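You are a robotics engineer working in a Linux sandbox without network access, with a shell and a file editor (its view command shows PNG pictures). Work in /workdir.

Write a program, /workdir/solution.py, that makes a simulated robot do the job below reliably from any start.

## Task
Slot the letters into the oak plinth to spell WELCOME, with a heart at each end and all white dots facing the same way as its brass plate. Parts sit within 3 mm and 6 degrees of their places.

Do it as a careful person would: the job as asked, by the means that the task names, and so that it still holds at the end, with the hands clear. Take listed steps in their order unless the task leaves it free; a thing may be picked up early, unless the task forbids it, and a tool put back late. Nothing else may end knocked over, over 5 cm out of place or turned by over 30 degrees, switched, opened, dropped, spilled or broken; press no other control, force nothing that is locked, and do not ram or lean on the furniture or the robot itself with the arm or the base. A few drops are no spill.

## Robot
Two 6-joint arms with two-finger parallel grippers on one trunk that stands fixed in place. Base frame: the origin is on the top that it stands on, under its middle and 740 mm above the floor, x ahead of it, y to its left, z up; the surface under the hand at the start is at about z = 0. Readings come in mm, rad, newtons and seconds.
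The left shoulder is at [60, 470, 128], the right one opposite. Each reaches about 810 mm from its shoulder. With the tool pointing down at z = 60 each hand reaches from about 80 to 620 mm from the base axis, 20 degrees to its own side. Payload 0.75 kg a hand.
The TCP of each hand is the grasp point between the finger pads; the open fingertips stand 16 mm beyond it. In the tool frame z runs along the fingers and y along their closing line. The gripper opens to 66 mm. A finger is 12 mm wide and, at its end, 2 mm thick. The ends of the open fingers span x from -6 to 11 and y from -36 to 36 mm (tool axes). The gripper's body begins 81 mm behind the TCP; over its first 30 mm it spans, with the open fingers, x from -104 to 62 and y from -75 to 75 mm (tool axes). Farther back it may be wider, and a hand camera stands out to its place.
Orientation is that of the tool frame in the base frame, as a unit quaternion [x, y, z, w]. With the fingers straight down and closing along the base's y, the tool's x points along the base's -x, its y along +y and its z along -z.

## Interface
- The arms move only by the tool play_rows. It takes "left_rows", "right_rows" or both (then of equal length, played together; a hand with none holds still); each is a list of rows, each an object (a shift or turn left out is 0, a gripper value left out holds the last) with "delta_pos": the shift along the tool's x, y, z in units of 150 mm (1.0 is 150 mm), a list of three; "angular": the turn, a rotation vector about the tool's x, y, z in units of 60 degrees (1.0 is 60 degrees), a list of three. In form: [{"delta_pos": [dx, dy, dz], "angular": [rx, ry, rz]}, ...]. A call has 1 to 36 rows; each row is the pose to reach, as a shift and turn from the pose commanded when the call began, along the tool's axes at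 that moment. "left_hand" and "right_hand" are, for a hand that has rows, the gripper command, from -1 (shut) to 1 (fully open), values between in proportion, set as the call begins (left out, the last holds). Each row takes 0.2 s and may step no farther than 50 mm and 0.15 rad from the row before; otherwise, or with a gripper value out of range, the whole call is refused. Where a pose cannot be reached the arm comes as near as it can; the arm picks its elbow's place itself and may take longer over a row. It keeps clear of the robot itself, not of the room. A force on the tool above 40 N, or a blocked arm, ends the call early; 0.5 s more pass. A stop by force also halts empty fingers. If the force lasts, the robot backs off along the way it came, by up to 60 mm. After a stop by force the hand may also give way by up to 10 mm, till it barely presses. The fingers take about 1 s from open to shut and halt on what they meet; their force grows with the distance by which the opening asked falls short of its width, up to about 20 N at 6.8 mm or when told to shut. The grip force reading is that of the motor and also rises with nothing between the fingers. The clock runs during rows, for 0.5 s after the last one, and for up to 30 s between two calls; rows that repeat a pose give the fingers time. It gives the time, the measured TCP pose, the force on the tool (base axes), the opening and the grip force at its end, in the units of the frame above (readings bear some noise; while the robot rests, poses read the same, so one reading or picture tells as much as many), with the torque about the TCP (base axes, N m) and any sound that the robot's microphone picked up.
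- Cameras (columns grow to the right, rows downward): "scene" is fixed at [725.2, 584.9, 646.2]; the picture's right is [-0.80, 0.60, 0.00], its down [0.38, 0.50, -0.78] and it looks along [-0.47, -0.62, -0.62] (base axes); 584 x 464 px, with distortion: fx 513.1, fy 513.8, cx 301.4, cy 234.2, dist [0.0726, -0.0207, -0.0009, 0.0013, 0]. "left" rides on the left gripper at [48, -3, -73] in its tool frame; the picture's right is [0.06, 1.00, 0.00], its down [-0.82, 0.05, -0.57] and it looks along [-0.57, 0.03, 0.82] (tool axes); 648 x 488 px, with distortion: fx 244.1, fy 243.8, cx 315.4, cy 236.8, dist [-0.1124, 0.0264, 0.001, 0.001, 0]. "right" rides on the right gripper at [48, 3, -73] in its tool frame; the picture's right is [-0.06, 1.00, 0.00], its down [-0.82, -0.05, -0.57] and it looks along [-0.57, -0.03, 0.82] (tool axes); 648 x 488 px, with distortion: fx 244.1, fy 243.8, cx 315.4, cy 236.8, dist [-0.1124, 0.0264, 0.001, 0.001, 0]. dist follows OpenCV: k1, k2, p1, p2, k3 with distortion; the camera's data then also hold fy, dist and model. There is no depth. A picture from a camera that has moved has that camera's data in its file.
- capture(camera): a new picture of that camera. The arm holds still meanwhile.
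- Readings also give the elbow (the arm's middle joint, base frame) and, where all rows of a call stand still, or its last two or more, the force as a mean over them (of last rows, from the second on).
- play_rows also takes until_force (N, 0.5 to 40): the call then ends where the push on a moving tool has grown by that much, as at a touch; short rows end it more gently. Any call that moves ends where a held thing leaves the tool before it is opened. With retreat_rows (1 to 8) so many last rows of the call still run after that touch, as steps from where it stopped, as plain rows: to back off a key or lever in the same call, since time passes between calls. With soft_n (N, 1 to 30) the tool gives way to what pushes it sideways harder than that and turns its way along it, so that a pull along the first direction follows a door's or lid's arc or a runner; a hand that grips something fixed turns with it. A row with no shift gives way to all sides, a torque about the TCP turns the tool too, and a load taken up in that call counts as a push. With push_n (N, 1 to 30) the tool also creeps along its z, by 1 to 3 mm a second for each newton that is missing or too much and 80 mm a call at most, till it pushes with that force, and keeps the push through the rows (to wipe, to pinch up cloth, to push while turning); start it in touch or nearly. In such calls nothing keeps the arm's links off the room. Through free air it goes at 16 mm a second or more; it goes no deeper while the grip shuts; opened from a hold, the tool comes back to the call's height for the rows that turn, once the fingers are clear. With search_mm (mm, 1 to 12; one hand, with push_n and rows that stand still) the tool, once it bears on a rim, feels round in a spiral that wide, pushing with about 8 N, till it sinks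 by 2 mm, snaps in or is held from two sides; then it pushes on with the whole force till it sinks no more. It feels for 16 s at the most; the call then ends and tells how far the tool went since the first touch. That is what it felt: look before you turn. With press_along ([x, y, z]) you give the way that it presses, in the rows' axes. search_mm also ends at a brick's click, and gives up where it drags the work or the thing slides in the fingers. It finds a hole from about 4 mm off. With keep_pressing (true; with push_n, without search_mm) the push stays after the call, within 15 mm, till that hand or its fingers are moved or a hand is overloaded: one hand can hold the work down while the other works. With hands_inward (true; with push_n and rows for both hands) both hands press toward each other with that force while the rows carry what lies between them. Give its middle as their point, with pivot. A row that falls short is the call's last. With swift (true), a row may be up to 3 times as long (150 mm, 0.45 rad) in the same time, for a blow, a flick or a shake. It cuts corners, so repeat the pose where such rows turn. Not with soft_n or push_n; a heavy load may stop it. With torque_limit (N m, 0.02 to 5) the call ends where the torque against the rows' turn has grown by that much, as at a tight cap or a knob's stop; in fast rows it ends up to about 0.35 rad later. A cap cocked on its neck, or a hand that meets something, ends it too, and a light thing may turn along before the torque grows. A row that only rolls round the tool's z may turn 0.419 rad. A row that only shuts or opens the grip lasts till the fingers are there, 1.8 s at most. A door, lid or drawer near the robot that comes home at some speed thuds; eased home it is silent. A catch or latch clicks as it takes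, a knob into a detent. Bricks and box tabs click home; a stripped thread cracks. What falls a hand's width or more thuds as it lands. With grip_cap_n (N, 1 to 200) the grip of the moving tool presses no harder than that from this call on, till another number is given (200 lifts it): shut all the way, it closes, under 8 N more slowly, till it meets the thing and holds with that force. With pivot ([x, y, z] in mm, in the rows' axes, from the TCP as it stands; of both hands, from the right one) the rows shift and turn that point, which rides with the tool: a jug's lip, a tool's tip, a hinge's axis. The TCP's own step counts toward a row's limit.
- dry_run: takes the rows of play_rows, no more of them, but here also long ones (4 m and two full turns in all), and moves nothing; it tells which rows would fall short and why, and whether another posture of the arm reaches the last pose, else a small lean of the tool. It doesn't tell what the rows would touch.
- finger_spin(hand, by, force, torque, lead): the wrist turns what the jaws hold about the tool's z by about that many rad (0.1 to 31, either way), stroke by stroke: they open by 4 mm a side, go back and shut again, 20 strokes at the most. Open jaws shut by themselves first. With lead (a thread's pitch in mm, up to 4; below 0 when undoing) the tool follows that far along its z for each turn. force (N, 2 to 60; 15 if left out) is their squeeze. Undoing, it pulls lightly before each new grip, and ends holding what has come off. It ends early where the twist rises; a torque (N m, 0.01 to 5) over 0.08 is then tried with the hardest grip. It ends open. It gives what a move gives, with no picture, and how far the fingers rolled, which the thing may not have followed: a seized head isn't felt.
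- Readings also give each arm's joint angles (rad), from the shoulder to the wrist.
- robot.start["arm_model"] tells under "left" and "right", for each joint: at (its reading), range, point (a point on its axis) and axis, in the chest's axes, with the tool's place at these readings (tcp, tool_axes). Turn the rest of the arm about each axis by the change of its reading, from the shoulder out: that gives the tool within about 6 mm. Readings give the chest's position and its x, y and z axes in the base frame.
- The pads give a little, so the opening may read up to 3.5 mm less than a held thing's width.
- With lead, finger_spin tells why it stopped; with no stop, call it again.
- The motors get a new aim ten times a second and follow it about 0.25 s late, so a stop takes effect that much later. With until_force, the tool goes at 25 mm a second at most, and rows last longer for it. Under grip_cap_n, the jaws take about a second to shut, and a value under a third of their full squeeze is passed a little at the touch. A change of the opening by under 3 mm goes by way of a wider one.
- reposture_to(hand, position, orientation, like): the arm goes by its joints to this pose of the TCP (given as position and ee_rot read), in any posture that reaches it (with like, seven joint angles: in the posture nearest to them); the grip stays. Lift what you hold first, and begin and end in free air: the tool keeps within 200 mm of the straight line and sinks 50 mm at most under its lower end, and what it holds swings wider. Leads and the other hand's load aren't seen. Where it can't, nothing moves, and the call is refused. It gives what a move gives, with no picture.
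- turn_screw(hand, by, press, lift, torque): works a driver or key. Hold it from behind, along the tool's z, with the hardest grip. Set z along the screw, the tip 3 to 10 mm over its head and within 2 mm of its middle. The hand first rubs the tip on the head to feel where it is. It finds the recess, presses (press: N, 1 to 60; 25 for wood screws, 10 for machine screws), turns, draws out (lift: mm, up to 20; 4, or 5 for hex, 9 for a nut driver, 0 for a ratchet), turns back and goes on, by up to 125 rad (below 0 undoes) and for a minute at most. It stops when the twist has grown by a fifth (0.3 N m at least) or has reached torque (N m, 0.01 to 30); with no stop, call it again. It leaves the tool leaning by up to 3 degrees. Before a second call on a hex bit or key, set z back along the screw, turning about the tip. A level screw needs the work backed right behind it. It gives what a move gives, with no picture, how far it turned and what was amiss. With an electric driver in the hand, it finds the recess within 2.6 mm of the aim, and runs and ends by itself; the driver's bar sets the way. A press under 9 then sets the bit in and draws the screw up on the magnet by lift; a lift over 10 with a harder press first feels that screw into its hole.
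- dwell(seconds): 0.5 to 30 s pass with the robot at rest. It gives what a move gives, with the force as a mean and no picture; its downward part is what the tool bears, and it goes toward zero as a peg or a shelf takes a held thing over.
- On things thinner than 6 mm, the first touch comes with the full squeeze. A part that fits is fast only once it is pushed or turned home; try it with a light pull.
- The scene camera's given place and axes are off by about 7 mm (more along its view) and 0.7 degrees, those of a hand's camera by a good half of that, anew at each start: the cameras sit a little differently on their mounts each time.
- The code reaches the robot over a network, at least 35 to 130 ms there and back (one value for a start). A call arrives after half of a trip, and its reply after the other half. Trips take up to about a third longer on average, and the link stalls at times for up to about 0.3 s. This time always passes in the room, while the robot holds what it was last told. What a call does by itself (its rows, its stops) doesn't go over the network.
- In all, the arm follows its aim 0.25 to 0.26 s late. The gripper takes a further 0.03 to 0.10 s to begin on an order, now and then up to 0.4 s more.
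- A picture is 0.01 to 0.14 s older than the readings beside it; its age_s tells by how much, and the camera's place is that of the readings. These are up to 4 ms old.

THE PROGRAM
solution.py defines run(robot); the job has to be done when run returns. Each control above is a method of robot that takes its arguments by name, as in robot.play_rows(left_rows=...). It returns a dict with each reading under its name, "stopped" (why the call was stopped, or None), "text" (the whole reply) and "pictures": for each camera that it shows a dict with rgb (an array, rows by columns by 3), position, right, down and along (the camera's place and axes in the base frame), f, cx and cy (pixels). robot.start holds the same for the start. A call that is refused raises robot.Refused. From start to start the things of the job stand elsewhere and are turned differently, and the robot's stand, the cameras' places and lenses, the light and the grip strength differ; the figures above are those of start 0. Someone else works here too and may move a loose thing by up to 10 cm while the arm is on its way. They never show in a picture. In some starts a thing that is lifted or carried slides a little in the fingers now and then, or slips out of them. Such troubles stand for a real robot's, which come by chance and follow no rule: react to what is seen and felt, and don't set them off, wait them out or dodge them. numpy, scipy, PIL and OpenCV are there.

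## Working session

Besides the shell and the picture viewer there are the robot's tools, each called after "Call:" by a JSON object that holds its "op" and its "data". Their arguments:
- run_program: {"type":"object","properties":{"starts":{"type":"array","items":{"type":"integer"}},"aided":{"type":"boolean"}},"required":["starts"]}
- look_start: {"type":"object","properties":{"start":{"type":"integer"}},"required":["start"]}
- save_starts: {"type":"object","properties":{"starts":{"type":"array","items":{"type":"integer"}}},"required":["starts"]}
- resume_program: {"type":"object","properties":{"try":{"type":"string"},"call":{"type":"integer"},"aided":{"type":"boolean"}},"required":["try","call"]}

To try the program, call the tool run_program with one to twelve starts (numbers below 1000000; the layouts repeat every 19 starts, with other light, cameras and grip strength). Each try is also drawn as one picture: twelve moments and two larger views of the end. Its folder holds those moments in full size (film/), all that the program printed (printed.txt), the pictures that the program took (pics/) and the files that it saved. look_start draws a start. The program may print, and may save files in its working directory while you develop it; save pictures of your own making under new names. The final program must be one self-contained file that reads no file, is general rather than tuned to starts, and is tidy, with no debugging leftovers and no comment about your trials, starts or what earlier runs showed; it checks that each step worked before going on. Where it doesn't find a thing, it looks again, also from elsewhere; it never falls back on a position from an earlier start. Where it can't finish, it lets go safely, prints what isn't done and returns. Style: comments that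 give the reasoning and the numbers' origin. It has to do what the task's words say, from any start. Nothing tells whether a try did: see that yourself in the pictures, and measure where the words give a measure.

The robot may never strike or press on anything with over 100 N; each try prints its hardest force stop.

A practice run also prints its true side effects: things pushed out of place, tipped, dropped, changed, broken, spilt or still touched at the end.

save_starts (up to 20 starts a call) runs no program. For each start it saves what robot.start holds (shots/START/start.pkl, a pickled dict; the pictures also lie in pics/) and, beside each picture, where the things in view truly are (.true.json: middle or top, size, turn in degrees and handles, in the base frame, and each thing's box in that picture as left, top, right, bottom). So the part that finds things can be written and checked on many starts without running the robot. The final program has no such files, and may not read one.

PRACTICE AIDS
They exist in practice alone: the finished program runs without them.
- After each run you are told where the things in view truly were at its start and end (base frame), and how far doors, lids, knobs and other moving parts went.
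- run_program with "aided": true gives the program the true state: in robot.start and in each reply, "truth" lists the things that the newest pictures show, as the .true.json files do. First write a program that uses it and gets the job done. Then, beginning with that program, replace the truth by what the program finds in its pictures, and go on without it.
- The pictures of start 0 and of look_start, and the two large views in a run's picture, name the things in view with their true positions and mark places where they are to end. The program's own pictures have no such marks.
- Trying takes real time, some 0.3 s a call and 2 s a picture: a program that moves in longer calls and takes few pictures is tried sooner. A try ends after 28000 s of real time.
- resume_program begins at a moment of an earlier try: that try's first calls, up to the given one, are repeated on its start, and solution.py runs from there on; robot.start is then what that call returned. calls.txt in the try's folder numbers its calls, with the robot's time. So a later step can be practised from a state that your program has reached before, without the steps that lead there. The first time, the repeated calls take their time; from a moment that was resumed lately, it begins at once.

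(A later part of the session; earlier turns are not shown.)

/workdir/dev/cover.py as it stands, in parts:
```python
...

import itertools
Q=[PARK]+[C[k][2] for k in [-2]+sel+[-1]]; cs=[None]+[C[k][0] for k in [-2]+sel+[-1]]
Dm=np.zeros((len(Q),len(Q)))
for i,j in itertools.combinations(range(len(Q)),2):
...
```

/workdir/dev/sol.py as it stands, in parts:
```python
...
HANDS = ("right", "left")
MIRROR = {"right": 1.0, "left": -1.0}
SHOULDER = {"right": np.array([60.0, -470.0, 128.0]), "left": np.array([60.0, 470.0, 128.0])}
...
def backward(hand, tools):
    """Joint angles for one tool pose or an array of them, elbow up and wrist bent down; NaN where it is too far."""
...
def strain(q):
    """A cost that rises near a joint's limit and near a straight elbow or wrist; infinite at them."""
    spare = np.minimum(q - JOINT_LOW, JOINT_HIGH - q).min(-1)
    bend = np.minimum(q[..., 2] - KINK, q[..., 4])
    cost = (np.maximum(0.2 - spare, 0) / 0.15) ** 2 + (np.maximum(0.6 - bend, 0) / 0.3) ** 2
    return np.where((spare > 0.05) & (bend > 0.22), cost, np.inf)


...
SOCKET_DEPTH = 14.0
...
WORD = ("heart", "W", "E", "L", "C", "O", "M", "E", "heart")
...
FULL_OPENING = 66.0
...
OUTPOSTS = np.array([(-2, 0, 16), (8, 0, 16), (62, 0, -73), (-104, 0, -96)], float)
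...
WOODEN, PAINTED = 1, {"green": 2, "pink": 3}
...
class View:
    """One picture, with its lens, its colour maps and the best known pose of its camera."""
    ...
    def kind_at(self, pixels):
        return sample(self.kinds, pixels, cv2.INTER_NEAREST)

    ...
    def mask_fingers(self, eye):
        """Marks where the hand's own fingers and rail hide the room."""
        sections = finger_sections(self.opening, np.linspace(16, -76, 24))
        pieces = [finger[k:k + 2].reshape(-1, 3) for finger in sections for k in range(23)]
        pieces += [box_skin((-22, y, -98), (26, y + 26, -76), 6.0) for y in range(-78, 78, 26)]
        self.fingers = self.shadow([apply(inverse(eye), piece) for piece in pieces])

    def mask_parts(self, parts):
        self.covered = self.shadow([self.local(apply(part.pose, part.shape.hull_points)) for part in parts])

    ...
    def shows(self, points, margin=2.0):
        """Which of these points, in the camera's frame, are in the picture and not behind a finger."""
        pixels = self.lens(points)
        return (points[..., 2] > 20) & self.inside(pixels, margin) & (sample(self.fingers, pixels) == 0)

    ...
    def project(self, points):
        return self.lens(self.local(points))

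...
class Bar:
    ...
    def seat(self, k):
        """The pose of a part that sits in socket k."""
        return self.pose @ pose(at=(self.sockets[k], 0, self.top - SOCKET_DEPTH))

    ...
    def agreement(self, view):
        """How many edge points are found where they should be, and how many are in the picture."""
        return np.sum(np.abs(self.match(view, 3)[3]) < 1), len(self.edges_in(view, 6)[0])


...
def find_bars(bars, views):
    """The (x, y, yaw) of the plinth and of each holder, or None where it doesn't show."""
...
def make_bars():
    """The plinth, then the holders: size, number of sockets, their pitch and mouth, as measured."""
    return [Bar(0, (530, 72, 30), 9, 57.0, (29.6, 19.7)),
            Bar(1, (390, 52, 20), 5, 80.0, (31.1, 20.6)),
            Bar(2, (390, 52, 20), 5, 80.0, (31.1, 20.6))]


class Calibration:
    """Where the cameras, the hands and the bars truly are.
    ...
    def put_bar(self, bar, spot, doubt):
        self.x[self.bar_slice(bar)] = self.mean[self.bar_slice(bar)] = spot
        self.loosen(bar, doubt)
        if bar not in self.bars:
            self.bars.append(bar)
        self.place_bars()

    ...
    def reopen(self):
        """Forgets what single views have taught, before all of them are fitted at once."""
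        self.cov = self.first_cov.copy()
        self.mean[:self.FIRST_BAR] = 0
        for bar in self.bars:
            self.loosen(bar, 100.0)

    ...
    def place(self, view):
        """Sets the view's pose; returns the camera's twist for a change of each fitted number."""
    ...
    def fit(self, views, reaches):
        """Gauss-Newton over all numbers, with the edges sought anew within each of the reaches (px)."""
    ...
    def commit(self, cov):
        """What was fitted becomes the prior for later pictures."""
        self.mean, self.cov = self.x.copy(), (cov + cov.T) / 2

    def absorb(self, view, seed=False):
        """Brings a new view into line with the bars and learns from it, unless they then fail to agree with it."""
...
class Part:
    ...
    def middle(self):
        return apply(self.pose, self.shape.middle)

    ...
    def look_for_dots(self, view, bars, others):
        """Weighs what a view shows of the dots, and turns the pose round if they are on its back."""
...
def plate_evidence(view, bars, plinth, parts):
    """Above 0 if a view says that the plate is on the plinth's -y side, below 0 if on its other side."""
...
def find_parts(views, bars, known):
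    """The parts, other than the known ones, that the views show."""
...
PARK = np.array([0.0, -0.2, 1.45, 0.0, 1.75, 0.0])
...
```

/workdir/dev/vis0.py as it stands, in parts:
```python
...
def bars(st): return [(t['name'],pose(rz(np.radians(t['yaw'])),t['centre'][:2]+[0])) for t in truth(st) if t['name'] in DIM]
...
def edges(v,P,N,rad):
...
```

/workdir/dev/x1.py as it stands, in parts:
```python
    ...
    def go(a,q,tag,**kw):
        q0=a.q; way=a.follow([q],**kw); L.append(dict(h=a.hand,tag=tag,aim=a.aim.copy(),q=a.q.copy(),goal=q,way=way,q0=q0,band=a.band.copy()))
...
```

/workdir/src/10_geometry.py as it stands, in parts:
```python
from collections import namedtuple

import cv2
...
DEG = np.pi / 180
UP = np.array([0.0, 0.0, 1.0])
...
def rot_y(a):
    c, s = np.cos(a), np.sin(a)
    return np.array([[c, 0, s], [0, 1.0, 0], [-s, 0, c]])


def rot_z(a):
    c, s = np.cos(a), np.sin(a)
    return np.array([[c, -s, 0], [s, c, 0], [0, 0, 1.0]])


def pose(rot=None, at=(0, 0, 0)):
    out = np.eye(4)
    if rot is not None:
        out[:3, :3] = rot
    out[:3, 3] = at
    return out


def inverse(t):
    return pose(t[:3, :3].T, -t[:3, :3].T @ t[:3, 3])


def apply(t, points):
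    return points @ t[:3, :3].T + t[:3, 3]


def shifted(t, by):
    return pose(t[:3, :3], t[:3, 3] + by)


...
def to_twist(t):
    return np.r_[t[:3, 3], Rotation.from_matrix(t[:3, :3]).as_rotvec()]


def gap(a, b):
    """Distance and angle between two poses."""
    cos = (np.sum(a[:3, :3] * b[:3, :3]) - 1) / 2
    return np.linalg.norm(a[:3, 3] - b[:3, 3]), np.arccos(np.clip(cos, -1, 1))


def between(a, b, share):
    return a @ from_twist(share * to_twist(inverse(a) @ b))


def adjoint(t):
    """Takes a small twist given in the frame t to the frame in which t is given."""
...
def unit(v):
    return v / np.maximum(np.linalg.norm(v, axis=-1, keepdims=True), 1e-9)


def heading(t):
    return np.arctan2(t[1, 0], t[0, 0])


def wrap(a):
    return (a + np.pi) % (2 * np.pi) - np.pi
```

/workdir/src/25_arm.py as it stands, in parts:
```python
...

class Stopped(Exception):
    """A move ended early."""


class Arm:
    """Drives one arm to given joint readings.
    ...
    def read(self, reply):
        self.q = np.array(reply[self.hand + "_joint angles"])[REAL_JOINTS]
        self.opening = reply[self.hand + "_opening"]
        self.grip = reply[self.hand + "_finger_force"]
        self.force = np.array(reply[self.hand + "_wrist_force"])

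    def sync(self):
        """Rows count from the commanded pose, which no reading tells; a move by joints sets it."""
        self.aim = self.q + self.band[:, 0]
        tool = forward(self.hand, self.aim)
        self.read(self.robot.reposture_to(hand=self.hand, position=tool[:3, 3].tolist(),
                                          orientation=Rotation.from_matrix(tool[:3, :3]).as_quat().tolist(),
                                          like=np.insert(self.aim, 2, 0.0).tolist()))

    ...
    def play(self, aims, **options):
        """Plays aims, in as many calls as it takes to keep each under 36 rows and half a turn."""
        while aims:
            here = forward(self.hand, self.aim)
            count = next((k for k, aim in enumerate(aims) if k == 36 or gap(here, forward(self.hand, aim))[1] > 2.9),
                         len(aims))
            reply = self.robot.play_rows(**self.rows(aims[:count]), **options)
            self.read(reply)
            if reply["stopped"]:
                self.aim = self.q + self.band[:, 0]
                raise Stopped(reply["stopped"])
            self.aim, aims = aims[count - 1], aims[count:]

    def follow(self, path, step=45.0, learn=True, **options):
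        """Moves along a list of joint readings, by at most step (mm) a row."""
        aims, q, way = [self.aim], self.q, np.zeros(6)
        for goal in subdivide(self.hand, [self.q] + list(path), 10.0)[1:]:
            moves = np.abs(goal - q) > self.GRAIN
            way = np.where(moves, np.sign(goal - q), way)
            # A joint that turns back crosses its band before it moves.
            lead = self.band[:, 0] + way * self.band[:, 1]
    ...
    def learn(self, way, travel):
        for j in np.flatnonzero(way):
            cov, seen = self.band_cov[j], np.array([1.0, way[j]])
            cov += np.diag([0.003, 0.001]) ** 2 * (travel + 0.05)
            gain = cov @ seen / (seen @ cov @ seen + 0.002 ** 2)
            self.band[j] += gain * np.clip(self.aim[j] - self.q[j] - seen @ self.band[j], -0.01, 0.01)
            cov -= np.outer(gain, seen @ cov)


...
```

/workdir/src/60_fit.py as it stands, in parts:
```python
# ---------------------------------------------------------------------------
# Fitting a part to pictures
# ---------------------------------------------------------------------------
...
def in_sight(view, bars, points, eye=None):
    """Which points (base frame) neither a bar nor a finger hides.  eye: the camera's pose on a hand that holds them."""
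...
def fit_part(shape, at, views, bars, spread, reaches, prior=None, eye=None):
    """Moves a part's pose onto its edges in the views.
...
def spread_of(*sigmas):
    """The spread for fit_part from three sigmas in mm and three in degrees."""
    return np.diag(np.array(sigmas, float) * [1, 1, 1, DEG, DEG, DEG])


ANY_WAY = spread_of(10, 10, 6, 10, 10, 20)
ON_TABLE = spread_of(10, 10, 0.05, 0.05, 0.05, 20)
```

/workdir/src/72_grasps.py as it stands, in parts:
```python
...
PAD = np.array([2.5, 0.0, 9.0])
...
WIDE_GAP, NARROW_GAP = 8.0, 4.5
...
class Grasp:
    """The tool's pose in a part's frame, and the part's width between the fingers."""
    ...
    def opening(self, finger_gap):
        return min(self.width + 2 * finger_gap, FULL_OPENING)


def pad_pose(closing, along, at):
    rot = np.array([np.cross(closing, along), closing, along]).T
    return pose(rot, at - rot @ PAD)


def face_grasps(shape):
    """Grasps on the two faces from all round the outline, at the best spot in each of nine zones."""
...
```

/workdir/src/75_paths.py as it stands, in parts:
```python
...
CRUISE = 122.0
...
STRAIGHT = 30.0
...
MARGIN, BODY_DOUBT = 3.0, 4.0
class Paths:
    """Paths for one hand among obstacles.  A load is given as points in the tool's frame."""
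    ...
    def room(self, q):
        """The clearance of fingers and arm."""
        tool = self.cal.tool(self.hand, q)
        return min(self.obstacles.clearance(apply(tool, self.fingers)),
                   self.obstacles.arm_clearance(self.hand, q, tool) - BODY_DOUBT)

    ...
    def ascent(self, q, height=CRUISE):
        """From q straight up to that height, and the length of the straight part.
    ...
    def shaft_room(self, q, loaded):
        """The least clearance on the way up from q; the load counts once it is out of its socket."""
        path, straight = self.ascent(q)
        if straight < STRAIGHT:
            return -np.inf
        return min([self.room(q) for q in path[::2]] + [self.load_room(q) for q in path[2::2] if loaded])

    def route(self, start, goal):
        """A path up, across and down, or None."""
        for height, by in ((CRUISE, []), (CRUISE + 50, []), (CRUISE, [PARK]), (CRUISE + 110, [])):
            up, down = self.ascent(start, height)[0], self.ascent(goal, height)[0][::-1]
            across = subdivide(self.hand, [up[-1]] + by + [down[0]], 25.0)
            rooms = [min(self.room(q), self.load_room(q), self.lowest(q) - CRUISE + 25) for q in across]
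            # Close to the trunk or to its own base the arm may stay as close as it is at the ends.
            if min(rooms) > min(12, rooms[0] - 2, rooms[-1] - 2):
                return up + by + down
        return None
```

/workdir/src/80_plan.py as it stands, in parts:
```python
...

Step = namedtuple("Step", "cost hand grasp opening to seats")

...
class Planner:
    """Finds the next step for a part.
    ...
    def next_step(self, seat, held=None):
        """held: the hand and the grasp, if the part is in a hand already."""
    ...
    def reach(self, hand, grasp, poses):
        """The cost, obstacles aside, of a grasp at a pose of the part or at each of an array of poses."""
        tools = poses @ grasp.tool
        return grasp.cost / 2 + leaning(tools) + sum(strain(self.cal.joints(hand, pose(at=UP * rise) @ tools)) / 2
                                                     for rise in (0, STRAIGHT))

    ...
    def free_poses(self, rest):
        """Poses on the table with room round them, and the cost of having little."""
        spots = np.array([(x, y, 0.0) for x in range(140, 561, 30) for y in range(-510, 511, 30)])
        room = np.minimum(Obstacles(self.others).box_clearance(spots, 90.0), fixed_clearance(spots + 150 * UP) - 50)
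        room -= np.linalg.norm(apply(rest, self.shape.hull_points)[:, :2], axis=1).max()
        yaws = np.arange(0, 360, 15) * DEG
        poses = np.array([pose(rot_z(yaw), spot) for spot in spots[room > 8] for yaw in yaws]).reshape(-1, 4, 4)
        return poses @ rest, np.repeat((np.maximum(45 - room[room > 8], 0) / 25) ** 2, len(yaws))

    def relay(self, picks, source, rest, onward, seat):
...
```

```bash
cd /workdir && python3 - <<'E'
def sub(f,a,b):
    s=open(f).read(); assert a in s,(f,a); open(f,'w').write(s.replace(a,b))
sub('src/25_arm.py','''class Stopped(Exception):
    """A move ended early."""
''','''class Setback(Exception):
    """A step didn't work; the job goes on from a fresh look."""


class Stopped(Setback):
    """A move ended early."""
''')
sub('src/25_arm.py','''            if reply["stopped"]:
                self.aim = self.q + self.band[:, 0]
                raise Stopped(reply["stopped"])
            self.aim, aims = aims[count - 1], aims[count:]
''','''            self.aim, aims = aims[count - 1], aims[count:]
            # No joint's band reaches farther than 0.05 rad.
            if reply["stopped"] or np.abs(self.aim - self.q).max() > 0.1:
                self.aim = self.q
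                raise Stopped(reply["stopped"] or "the arm fell short")

    def fingers(self, opening):
        self.play([self.aim], **{self.hand + "_hand": 2 * opening / FULL_OPENING - 1})
''')
sub('src/25_arm.py','''seen @ cov @ seen + 0.002 ** 2)''','''seen @ cov @ seen + 0.001 ** 2)''')
sub('src/75_paths.py','''        """A path up, across and down, or None."""''','''        """Three paths: up, across and down."""''')
sub('src/75_paths.py','''                return up + by + down
        return None
''','''                return up[1:], by + down[:1], down[1:]
        raise Setback("there is no clear way for the " + self.hand + " arm")
''')
sub('src/80_plan.py','''        return poses @ rest, np.repeat((np.maximum(45 - room[room > 8], 0) / 25) ** 2, len(yaws))
''','''        # The middle of the table is seen best, and what topples there stays within reach.
        costs = (np.maximum(45 - room, 0) / 25) ** 2 + (np.linalg.norm(spots - [280, 0, 0], axis=1) / 450) ** 2
        return poses @ rest, np.repeat(costs[room > 8], len(yaws))
''')
sub('src/80_plan.py',"and the cost of having little.","and their costs.")
E
cat > src/84_mover.py <<'E'
# ---------------------------------------------------------------------------
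# The robot at work: moving, looking, and handling the parts
# ---------------------------------------------------------------------------

Hold = namedtuple("Hold", "hand part grasp")


class Mover:
    """Moves one arm at a time among the known things; the other one waits at its own side."""

    def __init__(self, robot):
        self.robot = robot
        self.arms = {hand: Arm(robot, hand) for hand in HANDS}
        self.cal = Calibration(robot.start)
        self.parts = []
        self.hold = None
        self.working = None

    def things(self, but=None):
        return self.cal.bars + [part for part in self.parts if part is not but]

    def tool(self, hand):
        return self.cal.tool(hand, self.arms[hand].q)

    def paths(self, hand, but=None):
        opening = self.arms[hand].opening
        if self.hold and self.hold.hand == hand:
            load = apply(inverse(self.hold.grasp.tool), self.hold.part.shape.edge_at[::3])
            return Paths(self.cal, hand, self.things(self.hold.part), opening, load)
        return Paths(self.cal, hand, self.things(but), opening)

    def travel(self, hand, goal):
        if self.working not in (None, hand):
            self.park(self.working)
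        self.working = hand
        # A call for each leg keeps the lagging arm from cutting the corners.
        for leg in self.paths(hand).route(self.arms[hand].q, goal):
            if leg:
                self.arms[hand].follow(leg)

    def park(self, hand):
        self.travel(hand, PARK)
        self.working = None

    def open(self, hand, opening):
        if abs(self.arms[hand].opening - opening) > 1.5:
            self.arms[hand].fingers(opening)

    def glide(self, hand, goal, step, learn=True):
        """Takes the tool along a straight line, by step (mm) a row."""
        start = self.tool(hand)
        shares = np.linspace(0, 1, int(gap(start, goal)[0] / 8) + 2)[1:]
        path = self.cal.joints(hand, np.array([between(start, goal, share) for share in shares]))
        if np.isnan(path).any():
            raise Setback("the place is out of reach")
        self.arms[hand].follow(path, step, learn)

    def shaft(self, hand, tool, but=None):
        """The way down to a tool pose from the cruising height."""
        paths, q = self.paths(hand, but), self.cal.joints(hand, tool)
        if not strain(q) < np.inf or paths.shaft_room(q, True) < MARGIN / 2:
            raise Setback("the way down is not clear")
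        return paths.ascent(q)[0][::-1]

    def settle(self, hand, goal, point, tolerance):
        """Corrects the arm until a point of the tool's frame is where the goal has it; returns the miss."""
        for _ in range(4):
            if np.linalg.norm(apply(goal, point) - apply(self.tool(hand), point)) < tolerance:
                break
            self.glide(hand, goal, 6.0)
        return apply(self.tool(hand), point) - apply(goal, point)

    def rise(self, hand, step=45.0):
        path = self.paths(hand).ascent(self.arms[hand].q)[0]
        if len(path) > 1:
            self.arms[hand].follow(path[1:], step)


E
cat > src/86_scout.py <<'E'
# Tool poses (x, y, z, yaw, tilt in degrees) from which the right hand's camera covers its half of the
# table from several sides, with the arm inside the table's edges.  The left hand mirrors them.
SURVEY = [(400, -250, 220, 90, 0), (180, -370, 180, 75, -15), (310, -490, 160, 105, 0), (480, -500, 200, 105, 0),
          (450, -220, 200, 135, -45), (250, 10, 220, 75, -30), (160, -270, 200, 15, 15), (400, -180, 200, 0, 0),
          (380, -410, 200, -90, 0), (390, -380, 160, 0, -45)]


def aimed_tool(yaw, tilt, at=(0, 0, 0)):
    return pose(rot_z(yaw * DEG) @ rot_y(np.pi + tilt * DEG), at)


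class Scout(Mover):
    """Finds the things and keeps track of them."""

    def __init__(self, robot):
        super().__init__(robot)
        self.bars = make_bars()
        self.plinth = self.bars[0]

    def picture(self, camera):
        picture = self.robot.capture(camera=camera)["pictures"][camera]
        if camera == "scene":
            view = View(camera, picture)
        else:
            view = View(camera, picture, self.arms[camera].q, self.arms[camera].opening)
            view.mask_fingers(self.cal.eye(camera))
        self.cal.place(view)
        return view

    def look(self, hand):
        """A hand's picture, brought into line with the bars."""
        view = self.picture(hand)
        if self.hold:
            self.hold.part.pose = self.tool(self.hold.hand) @ inverse(self.hold.grasp.tool)
        view.mask_parts(self.parts)
        self.cal.absorb(view)
        return view

    def survey(self):
        """Looks over the whole table, and finds the calibration, the bars and the parts from that."""
        for hand in HANDS:
            self.working = None
            self.park(hand)
            self.open(hand, FULL_OPENING)
        views = [self.picture("scene")]
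        for hand in HANDS:
            for x, y, z, yaw, tilt in SURVEY:
                side = MIRROR[hand]
                self.travel(hand, backward(hand, aimed_tool(side * yaw, tilt, (x, side * y, z))))
                views.append(self.picture(hand))
        self.calibrate(views)
        self.parts = []
        self.add_parts(views[1:])
        self.find_plate(views)

    def calibrate(self, views):
        # The scene camera is the better known one at first; the hands' views are hung on what it shows.
        for bar, spot in zip(self.bars, find_bars(self.bars, views[:1])):
            if spot is not None:
                self.cal.put_bar(bar, spot, 25.0)
        tied = [view for view in views if self.cal.absorb(view, view is views[0])]
        for bar, spot in zip(self.bars, find_bars(self.bars, tied)):
            if spot is not None:
                self.cal.put_bar(bar, spot, 5.0)
        for view in views[1:]:
            view.mask_fingers(self.cal.eye(view.camera))
        self.cal.reopen()
        self.cal.commit(self.cal.fit(views, (6, 4, 3, 2)))

    def add_parts(self, views):
        found = find_parts(views, self.cal.bars, self.parts)
        self.parts += found
        for part in found:
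            for view in views:
                self.weigh_dots(part, view)

    def weigh_dots(self, part, view):
        part.look_for_dots(view, self.cal.bars, [other for other in self.parts if other is not part])

    def viewpoint(self, target, azimuth, elevation, distance):
        """The hand and joints that come nearest to seeing a target from that way and distance, or None."""
        turns = np.array([aimed_tool(yaw, tilt) for yaw in range(0, 360, 20) for tilt in (0, -20, 20, -40, 40, -55)])
        found = []
        for hand, swing, rise, farther in itertools.product(HANDS, (0, -20, 20, -40, 40), (0, -10, 12, 24), (1, 1.25)):
            way = rot_z(azimuth + swing * DEG) @ rot_y(-elevation - rise * DEG)[:, 0]
            tools = pose(at=target + farther * distance * way) @ turns @ pose(at=-self.cal.eye(hand)[:3, 3])
            x, y, z = (-way @ tools[:, :3, :3]).T
            ahead, aside = np.arctan2(-x, z) / DEG, np.abs(np.arcsin(y)) / DEG
            # The picture is clear up to 24 degrees towards the fingers, and farther on between them.
            shown = (ahead > 0) & (ahead < np.where(aside < 6, 42, 24)) & (aside < 32)
            high = (tools[:, 2, :3] @ OUTPOSTS.T + tools[:, 2, 3:]).min(1) > CRUISE - 5
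            joints = self.cal.joints(hand, tools)
            costs = (strain(joints) + (swing / 20) ** 2 + (rise / 12) ** 2 + 4 * (farther - 1) + (aside / 30) ** 2
                     + np.abs(joints - self.arms[hand].q).max(1) / 4 + (hand != self.working) / 2)
            found += [(costs[k], hand, joints[k]) for k in np.flatnonzero(shown & high & (costs < np.inf))]
        for _, hand, q in sorted(found, key=lambda option: option[0])[:200]:
            if Paths(self.cal, hand, self.things(), FULL_OPENING).room(q) > 15:
                return hand, q
        return None

    def look_at(self, target, azimuth, elevation=45 * DEG, distance=235.0):
        """A list with the view from about there; empty if no hand gets near it."""
        found = self.viewpoint(target, azimuth, elevation, distance)
        if not found:
            return []
        hand, q = found
        self.travel(hand, q)
        self.open(hand, FULL_OPENING)
        return [self.look(hand)]

    def find_plate(self, views):
        """Turns the plinth's frame so that the plate is on its -y side."""
        plinth = self.plinth
        evidence = sum(plate_evidence(view, self.cal.bars, plinth, self.parts) for view in views)
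        for way in (-90, 90, -60, 120, -120, 60):
            if abs(evidence) > 1.5:
                break
            for view in self.look_at(plinth.pose[:3, 3] + 15 * UP, heading(plinth.pose) + way * DEG, 42 * DEG, 280.0):
                evidence += plate_evidence(view, self.cal.bars, plinth, self.parts)
        if evidence < 0:
            self.cal.put_bar(plinth, np.r_[plinth.pose[:2, 3], heading(plinth.pose) + np.pi], 0.0)

    def find_dots(self, part):
        """Looks at a symmetric part's faces until it is plain which of them has the dots."""
        normal = part.pose[:3, 1] * (1 if part.pose[2, 1] > 0 else -1)
        for turn, elevation in ((0, 42), (180, 42), (25, 55), (205, 55)):
            if part.sure > 0.6:
                break
            elevation = max(elevation * DEG, min(np.arcsin(min(normal[2], 1)), 70 * DEG))
            for view in self.look_at(part.middle(), np.arctan2(normal[1], normal[0]) + turn * DEG, elevation):
                self.weigh_dots(part, view)

    def gone(self, part, view):
        """Whether a view shows the table where a part's paint should be."""
        points = apply(part.pose, part.shape.paint_points)
        seen = in_sight(view, self.cal.bars, points)
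        if seen.mean() < 0.5 or np.linalg.norm(part.middle() - view.pose[:3, 3]) > 400:
            return False
        return np.mean(view.kind_at(view.project(points[seen])) > WOODEN) < 0.5

    def search(self, spot):
        """Looks round a spot from four sides, and brings the list of parts there up to date."""
        spot = np.r_[spot[:2], 20.0]
        views = [view for way in (0, 90, 180, 270) for view in self.look_at(spot, way * DEG, 58 * DEG, 270.0)]
        self.parts = [part for part in self.parts if not any(self.gone(part, view) for view in views)]
        self.add_parts(views)


E
cat > src/88_worker.py <<'E'
class Worker(Scout):
    """Takes the parts to their sockets."""

    def __init__(self, robot):
        super().__init__(robot)
        self.failures = Counter()
        # Spots where a part was last known to be, and has to be sought.
        self.leads = []

    def lose(self, part, why):
        self.parts.remove(part)
        self.leads.append(part.middle())
        raise Setback(f"the {part.shape.name} {why}")

    def check_parts(self, view):
        for part in self.parts:
            if self.gone(part, view):
                self.lose(part, "is no longer where it was")

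    def locate(self, part, view):
        """Fits a part anew to a close view."""
        at, share = fit_part(part.shape, part.pose, [view], self.cal.bars, AT_REST, (8, 5, 3, 2))
        if share < 0.5:
            self.lose(part, "doesn't look as expected")
        part.pose = at

    def pick(self, part, step):
        hand, grasp, arm = step.hand, step.grasp, self.arms[step.hand]
        self.open(hand, step.opening)
        self.travel(hand, self.shaft(hand, part.pose @ grasp.tool, part)[0])
        view = self.look(hand)
        self.check_parts(view)
        self.locate(part, view)
        goal = part.pose @ grasp.tool
        arm.follow(self.shaft(hand, goal, part), 20.0)
        self.settle(hand, goal, PAD, 1.5)
        arm.fingers(0.0)
        if not self.has_width(hand, grasp):
            arm.fingers(step.opening)
            self.lose(part, "is not between the fingers")
        self.hold = Hold(hand, part, grasp.as_closed(inverse(part.pose) @ self.tool(hand)))
        self.glide(hand, shifted(self.tool(hand), UP * STRAIGHT), 8.0)

    def has_width(self, hand, grasp):
        # The pads give by up to 3.5 mm.
        return -5 < self.arms[hand].opening - grasp.width < 2.5

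    def check_hold(self):
        """Measures how the part sits in the fingers."""
        hand, part, grasp = self.hold
        view = self.look(hand)
        eye = self.cal.eye(hand)
        tool = view.pose @ inverse(eye)
        at = tool @ inverse(grasp.tool)
        spread = adjoint(shifted(tool @ pose(at=PAD), -apply(at, part.shape.middle))) @ IN_HAND
        at, share = fit_part(part.shape, at, [view], self.cal.bars, spread, (8, 5, 3, 2), eye=eye)
        self.hold = Hold(hand, part, Grasp(inverse(at) @ tool, grasp.width, grasp.cost))
        return share

    def put(self, step):
        hand, part, _ = self.hold
        arm = self.arms[hand]
        depth = SOCKET_DEPTH if step.seats else 0.0

        def above(height):
            to = self.plinth.seat(step.socket) if step.seats else step.to
            return shifted(to, UP * height) @ self.hold.grasp.tool

        self.travel(hand, self.shaft(hand, above(depth + 8))[0])
        self.check_hold()
        arm.follow(self.shaft(hand, above(depth + 8)), 20.0)
        self.check_hold()
        foot = inverse(self.hold.grasp.tool)[:3, 3]
        self.glide(hand, above(depth + 3), 4.0)
        self.settle(hand, above(depth + 3), foot, 0.9)
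        self.glide(hand, above(0.5), 4.0, learn=False)
        self.settle(hand, self.tool(hand), foot, 0.9)
        part.pose = shifted(above(0), 0) @ inverse(self.hold.grasp.tool)
        arm.fingers(step.opening)
        self.hold = None
        self.rise(hand, 20.0)
        self.locate(part, self.look(hand))

    def seated(self, k):
        return next((part for part in self.parts if part.shape.name == WORD[k]
                     and np.all(np.array(gap(part.pose, self.plinth.seat(k))) < (3, 6 * DEG))), None)

    def tasks(self):
        """The open sockets, the hardest to reach first, each with the part that is to go there."""
        done = [self.seated(k) for k in range(len(WORD))]
        pairs = []
        for name in set(WORD):
            sockets = [k for k in range(len(WORD)) if WORD[k] == name and not done[k]]
            loose = [part for part in self.parts if part.shape.name == name and part not in done]
            pairs += min((list(zip(sockets, order)) for order in itertools.permutations(loose)),
                         key=lambda match: sum(gap(self.plinth.seat(k), part.pose)[0] ** 2 for k, part in match))
        return sorted(pairs, key=lambda pair: -min(np.linalg.norm(self.plinth.seat(pair[0])[:3, 3] - shoulder)
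                                                   for shoulder in SHOULDER.values()))

    def plan(self, k, part, held=None):
        for finger_gap in (WIDE_GAP, NARROW_GAP):
            planner = Planner(self.cal, self.things(part), part, finger_gap, self.failures[k])
            step = planner.next_step(self.plinth.seat(k), held)
            if step:
                return step._replace(socket=k)
        return None

    def work(self):
        for arm in self.arms.values():
            arm.sync()
        self.survey()
        for _ in range(40):
            try:
                while self.leads:
                    self.search(self.leads.pop())
                if not self.tasks():
                    break
                for k, part in self.tasks():
                    self.find_dots(part)
                    step = self.plan(k, part)
                    if step:
                        self.pick(part, step)
                        self.put(step)
                        break
            except Setback as setback:
                print("Setback:", setback)
                if self.hold or isinstance(setback, Stopped):
                    return
                self.rise(self.working)
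        self.park(self.working)


def run(robot):
    Worker(robot).work()
E
python3 - <<'E'
def sub(f,a,b):
    s=open(f).read(); assert a in s,(f,a); open(f,'w').write(s.replace(a,b))
sub('src/10_geometry.py','from collections import namedtuple\n','import itertools\nfrom collections import Counter, namedtuple\n')
sub('src/80_plan.py','Step = namedtuple("Step", "cost hand grasp opening to seats")','Step = namedtuple("Step", "cost hand grasp opening to seats socket", defaults=[None])')
sub('src/60_fit.py','ON_TABLE = spread_of(10, 10, 0.05, 0.05, 0.05, 20)','AT_REST = spread_of(4, 4, 0.5, 0.6, 0.6, 6)\n# In the tool\'s axes: between the fingers a part can slide and swing, but hardly more.\nIN_HAND = spread_of(1.5, 0.5, 1.5, 1.0, 3.0, 1.5)')
sub('src/72_grasps.py','''        return min(self.width + 2 * finger_gap, FULL_OPENING)
''','''        return min(self.width + 2 * finger_gap, FULL_OPENING)

    def as_closed(self, tool):
        """The grasp that results if the fingers shut at this pose: they centre the part and turn it square to them."""
        closing = self.tool[:3, 1]
        pad = apply(tool, PAD)
        pad -= closing * ((pad - apply(self.tool, PAD)) @ closing)
        return Grasp(pad_pose(closing, unit(tool[:3, 2] - closing * (tool[:3, 2] @ closing)), pad), self.width, self.cost)
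''')
E
cat > dev/hooks.py <<'E'


# ---- development only: record every call for replay, log the steps, keep states for resuming ----
import pickle as _pickle, time as _time, traceback as _tb, os as _os, functools as _ft
_LOG = open("log.txt", "w")
_REC = None
np.set_printoptions(linewidth=220, suppress=True, precision=1)


def _say(*a):
    print(f"[{len(_REC.log)}]", *a, file=_LOG, flush=True)


class _Recorder:
    def __init__(self, robot):
        self._robot, self.start, self.Refused, self.log = robot, robot.start, robot.Refused, []

    def __getattr__(self, name):
        def call(**kw):
            try:
                r = getattr(self._robot, name)(**kw)
            except self.Refused as e:
                self.log.append((name, kw, e.args and str(e)))
                _say("REFUSED", name, e)
                raise
            keep = dict(r)
            keep["pictures"] = {c: {k: v for k, v in p.items() if k != "rgb"} for c, p in (r.get("pictures") or {}).items()}
            self.log.append((name, kw, keep))
            if r.get("stopped"):
                _say("STOPPED", r["stopped"])
            return r
        return call


exec(open("/workdir/dev/trace.py").read())
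_run = run


def run(robot):
    global _REC
    _REC = rec = _Recorder(robot)
    t = _time.time()
    try:
        _run(rec)
    except Exception:
        _say("CRASH", _tb.format_exc())
        print("CRASH", _tb.format_exc()[-900:])
    _pickle.dump(dict(start=robot.start, log=rec.log, notes=_NOTES), open("rec.pkl", "wb"))
    print("real", round(_time.time() - t), "cpu", round(_time.process_time()), "calls", len(rec.log))
E
cat > dev/trace.py <<'E'
_NOTES = []
def _wrap(cls, name):
    def deco(f):
        old = getattr(cls, name)
        setattr(cls, name, lambda self, *a, **k: f(self, lambda: old(self, *a, **k), *a, **k))
    return deco
def _tw(t): return to_twist(t) * np.r_[1, 1, 1, [1 / DEG] * 3]
def _ps(at): return f"{at[:3,3]} yaw {heading(at)/DEG:.0f} up {np.round(at[2,:3]*100).astype(int)}"
def _truth(w, part):
    r = next((r for n, k, r in _REC.log[::-1] if n == "capture"), {})
    c = [t for t in r.get("truth") or [] if "dotted" in t["name"] and np.linalg.norm(part.middle() - t["centre"]) < 30]
    if not c: return ""
    t = min(c, key=lambda t: np.linalg.norm(part.middle() - t["centre"]))
    return f"TRUTH d {part.middle() - t['centre']} dyaw {wrap(heading(part.pose) - t['yaw']*DEG)/DEG:.1f} tilt {t['tilt']} (est {np.arccos(min(1,part.pose[2,2]))/DEG:.1f})"
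def _note(kind, w, **kw):
    _NOTES.append(dict(kind=kind, call=len(_REC.log), x=w.cal.x.copy(), bars=[b.pose.copy() for b in w.cal.bars], parts=[(p.shape.name, p.pose.copy()) for p in w.parts], **kw))
@_wrap(Scout, "survey")
def _(w, go, *a):
    go(); _say("SURVEY", [_ps(b.pose) for b in w.cal.bars])
    for p in w.parts: _say("   ", p.shape.name, _ps(p.pose), round(p.sure, 1))
@_wrap(Scout, "look")
def _(w, go, hand):
    v = go(); w.last_view = v
    _note("look", w, pose=v.pose.copy(), hand=hand, eye=w.cal.eye(hand), hold=w.hold and (w.hold.part.shape.name, w.hold.grasp.tool.copy()))
    _say("  look", hand, [tuple(map(int, b.agreement(v))) for b in w.cal.bars], "slack", v.slack * np.r_[1, 1, 1, [1 / DEG] * 3]); return v
@_wrap(Scout, "search")
def _(w, go, spot):
    _say("SEARCH", spot); old = list(w.parts); go()
    _say("   found", [(p.shape.name, _ps(p.pose), round(p.sure, 1)) for p in w.parts if p not in old], "total", len(w.parts))
@_wrap(Scout, "find_dots")
def _(w, go, p):
    s = p.sure; go()
    if s != p.sure: _say("DOTS", p.shape.name, round(s, 2), round(p.sure, 2))
@_wrap(Worker, "pick")
def _(w, go, p, s):
    _say(f"PICK {p.shape.name}->{s.socket} {s.hand} {'A' if s.grasp.by_faces else 'B'} pad {apply(s.grasp.tool, PAD)} x {s.grasp.tool[:3,0]} lean {np.arccos(-(p.pose@s.grasp.tool)[2,2])/DEG:.0f}>{np.arccos(-(s.to@s.grasp.tool)[2,2])/DEG:.0f} cost {s.cost:.1f}", "SEAT" if s.seats else _ps(s.to))
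    go(); a = w.arms[s.hand]; _say("  held", a.opening, a.grip, "off plan", _tw(inverse(s.grasp.tool) @ w.hold.grasp.tool))
@_wrap(Worker, "locate")
def _(w, go, p, v, *a):
    old = p.pose.copy()
    try: go()
    finally: _say("  locate", p.shape.name, _tw(inverse(old) @ p.pose), "share %.2f" % fit_part(p.shape, p.pose, [v], w.cal.bars, AT_REST, (2,))[1], _truth(w, p))
@_wrap(Worker, "check_hold")
def _(w, go, *a):
    old = w.hold.grasp.tool; r = go(); h = w.hold
    h.part.pose = w.last_view.pose @ inverse(w.cal.eye(h.hand)) @ inverse(h.grasp.tool)
    _say("  hold", _tw(old @ inverse(h.grasp.tool)), r and np.round(r, 2), "open", w.arms[h.hand].opening, _truth(w, h.part))
    if _os.path.exists("/workdir/dev/SCENE"): v = w.picture("scene"); _note("scene", w, pose=v.pose.copy())
    return r
@_wrap(Mover, "glide")
def _(w, go, hand, goal, *a, **k):
    go(); t = w.tool(hand); _say("    glide miss", t[:3, 3] - goal[:3, 3], "ang %.1f" % (gap(t, goal)[1] / DEG), "z %.1f" % t[2, 3], "F", w.arms[hand].force)
_se = Setback.__init__
Setback.__init__ = lambda self, *a: (_say("SETBACK", *a), Exception.__init__(self, *a))[1]
E
touch dev/SCENE; ./build.sh dev; python3 -c "import solution"; rm -f log.txt; rm -rf __pycache__
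```

```text
(no output)
```

Call:
{"op": "run_program", "data": {"starts": [0,13], "aided": true}}

```text
start 0: the program ran to its end; ended at 143 s after 61 calls; force stops 0; side effects: sg m l is still touched; picture: runs/011_start0/film.png
truly, at the start (base frame, mm): oak plinth middle [509.0, -91.0, 15.0], turned 80.0 degrees; dotted heart middle [209.0, -197.0, 31.0], turned 31.0 degrees; dotted double-you letter middle [225.0, 197.0, 40.0], turned -56.0 degrees; dotted ee letter middle [231.0, -345.0, 40.0], turned 146.0 degrees; dotted ell letter middle [306.0, 171.0, 40.0], turned -160.0 degrees; dotted cee letter middle [299.0, -166.0, 40.0], turned 160.0 degrees; dotted oh letter middle [239.0, -53.0, 40.0], turned -132.0 degrees; dotted em letter middle [516.0, -433.0, 40.0], turned 71.0 degrees; dotted ee letter middle [460.0, 292.0, 40.0], turned 36.0 degrees; dotted heart middle [264.0, 91.0, 31.0], turned -152.0 degrees; dotted tee letter middle [385.0, -215.0, 46.0], turned 90.0 degrees; letter holder middle [385.0, 135.0, 10.0], turned 90.0 degrees; letter holder middle [385.0, -295.0, 10.0], turned 90.0 degrees
truly, at the end (base frame, mm): oak plinth middle [509.0, -91.0, 15.0], turned 80.0 degrees; dotted heart middle [209.0, -197.0, 31.0], turned 31.0 degrees; dotted double-you letter middle [225.0, 197.0, 40.0], turned -56.0 degrees; dotted ee letter middle [231.0, -345.0, 40.0], turned 146.0 degrees; dotted ell letter middle [306.0, 171.0, 40.0], turned -160.0 degrees; dotted cee letter middle [299.0, -166.0, 40.0], turned 160.0 degrees; dotted oh letter middle [239.0, -53.0, 40.0], turned -132.0 degrees; dotted em letter middle [517.0, -434.0, 67.0], turned 71.0 degrees; dotted ee letter middle [460.0, 292.0,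 40.0], turned 36.0 degrees; dotted heart middle [264.0, 91.0, 31.0], turned -152.0 degrees; letter holder middle [385.0, -295.0, 10.0], turned 90.0 degrees; dotted tee letter middle [385.0, -215.0, 46.0], turned 90.0 degrees
Setback: the way down is not clear
real 95 cpu 23 calls 61

start 13: the program ran to its end; ended at 468 s after 256 calls; force stops 0; side effects: none; picture: runs/011_start13/film.png
truly, at the start (base frame, mm): oak plinth middle [477.0, -83.0, 15.0], turned 92.0 degrees; dotted heart middle [189.0, -229.0, 31.0], turned 133.0 degrees; dotted double-you letter middle [344.0, 195.0, 46.0], turned 91.0 degrees; dotted ee letter middle [228.0, -307.0, 40.0], turned -112.0 degrees; dotted ell letter middle [239.0, 77.0, 40.0], turned 62.0 degrees; dotted cee letter middle [241.0, -123.0, 40.0], turned 152.0 degrees; dotted oh letter middle [348.0, -45.0, 46.0], turned 91.0 degrees; dotted em letter middle [403.0, -390.0, 40.0], turned 12.0 degrees; dotted ee letter middle [227.0, 316.0, 40.0], turned 134.0 degrees; dotted heart middle [213.0, 1.0, 31.0], turned -37.0 degrees; dotted tee letter middle [335.0, -215.0, 46.0], turned 90.0 degrees; letter holder middle [345.0, 115.0, 10.0], turned 91.0 degrees; letter holder middle [335.0, -295.0, 10.0], turned 90.0 degrees
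truly, at the end (base frame, mm): oak plinth middle [477.0, -84.0, 15.0], turned 92.0 degrees; dotted heart middle [486.0, -312.0, 47.0], turned 92.0 degrees; dotted double-you letter middle [484.0, -254.0, 56.0], turned 92.0 degrees; dotted ee letter middle [481.0, -198.0, 56.0], turned 92.0 degrees; dotted ell letter middle [479.0, -140.0, 56.0], turned 92.0 degrees; dotted cee letter middle [477.0, -84.0, 56.0], turned 92.0 degrees; dotted oh letter middle [475.0, -27.0, 56.0], turned 92.0 degrees; dotted em letter middle [473.0, 30.0, 56.0], turned 93.0 degrees; dotted ee letter middle [471.0, 87.0, 56.0], turned 92.0 degrees; dotted heart middle [469.0, 144.0, 47.0], turned 92.0 degrees; letter holder middle [335.0, -295.0, 10.0], turned 90.0 degrees; dotted tee letter middle [335.0, -215.0, 46.0], turned 90.0 degrees
real 306 cpu 34 calls 256
```

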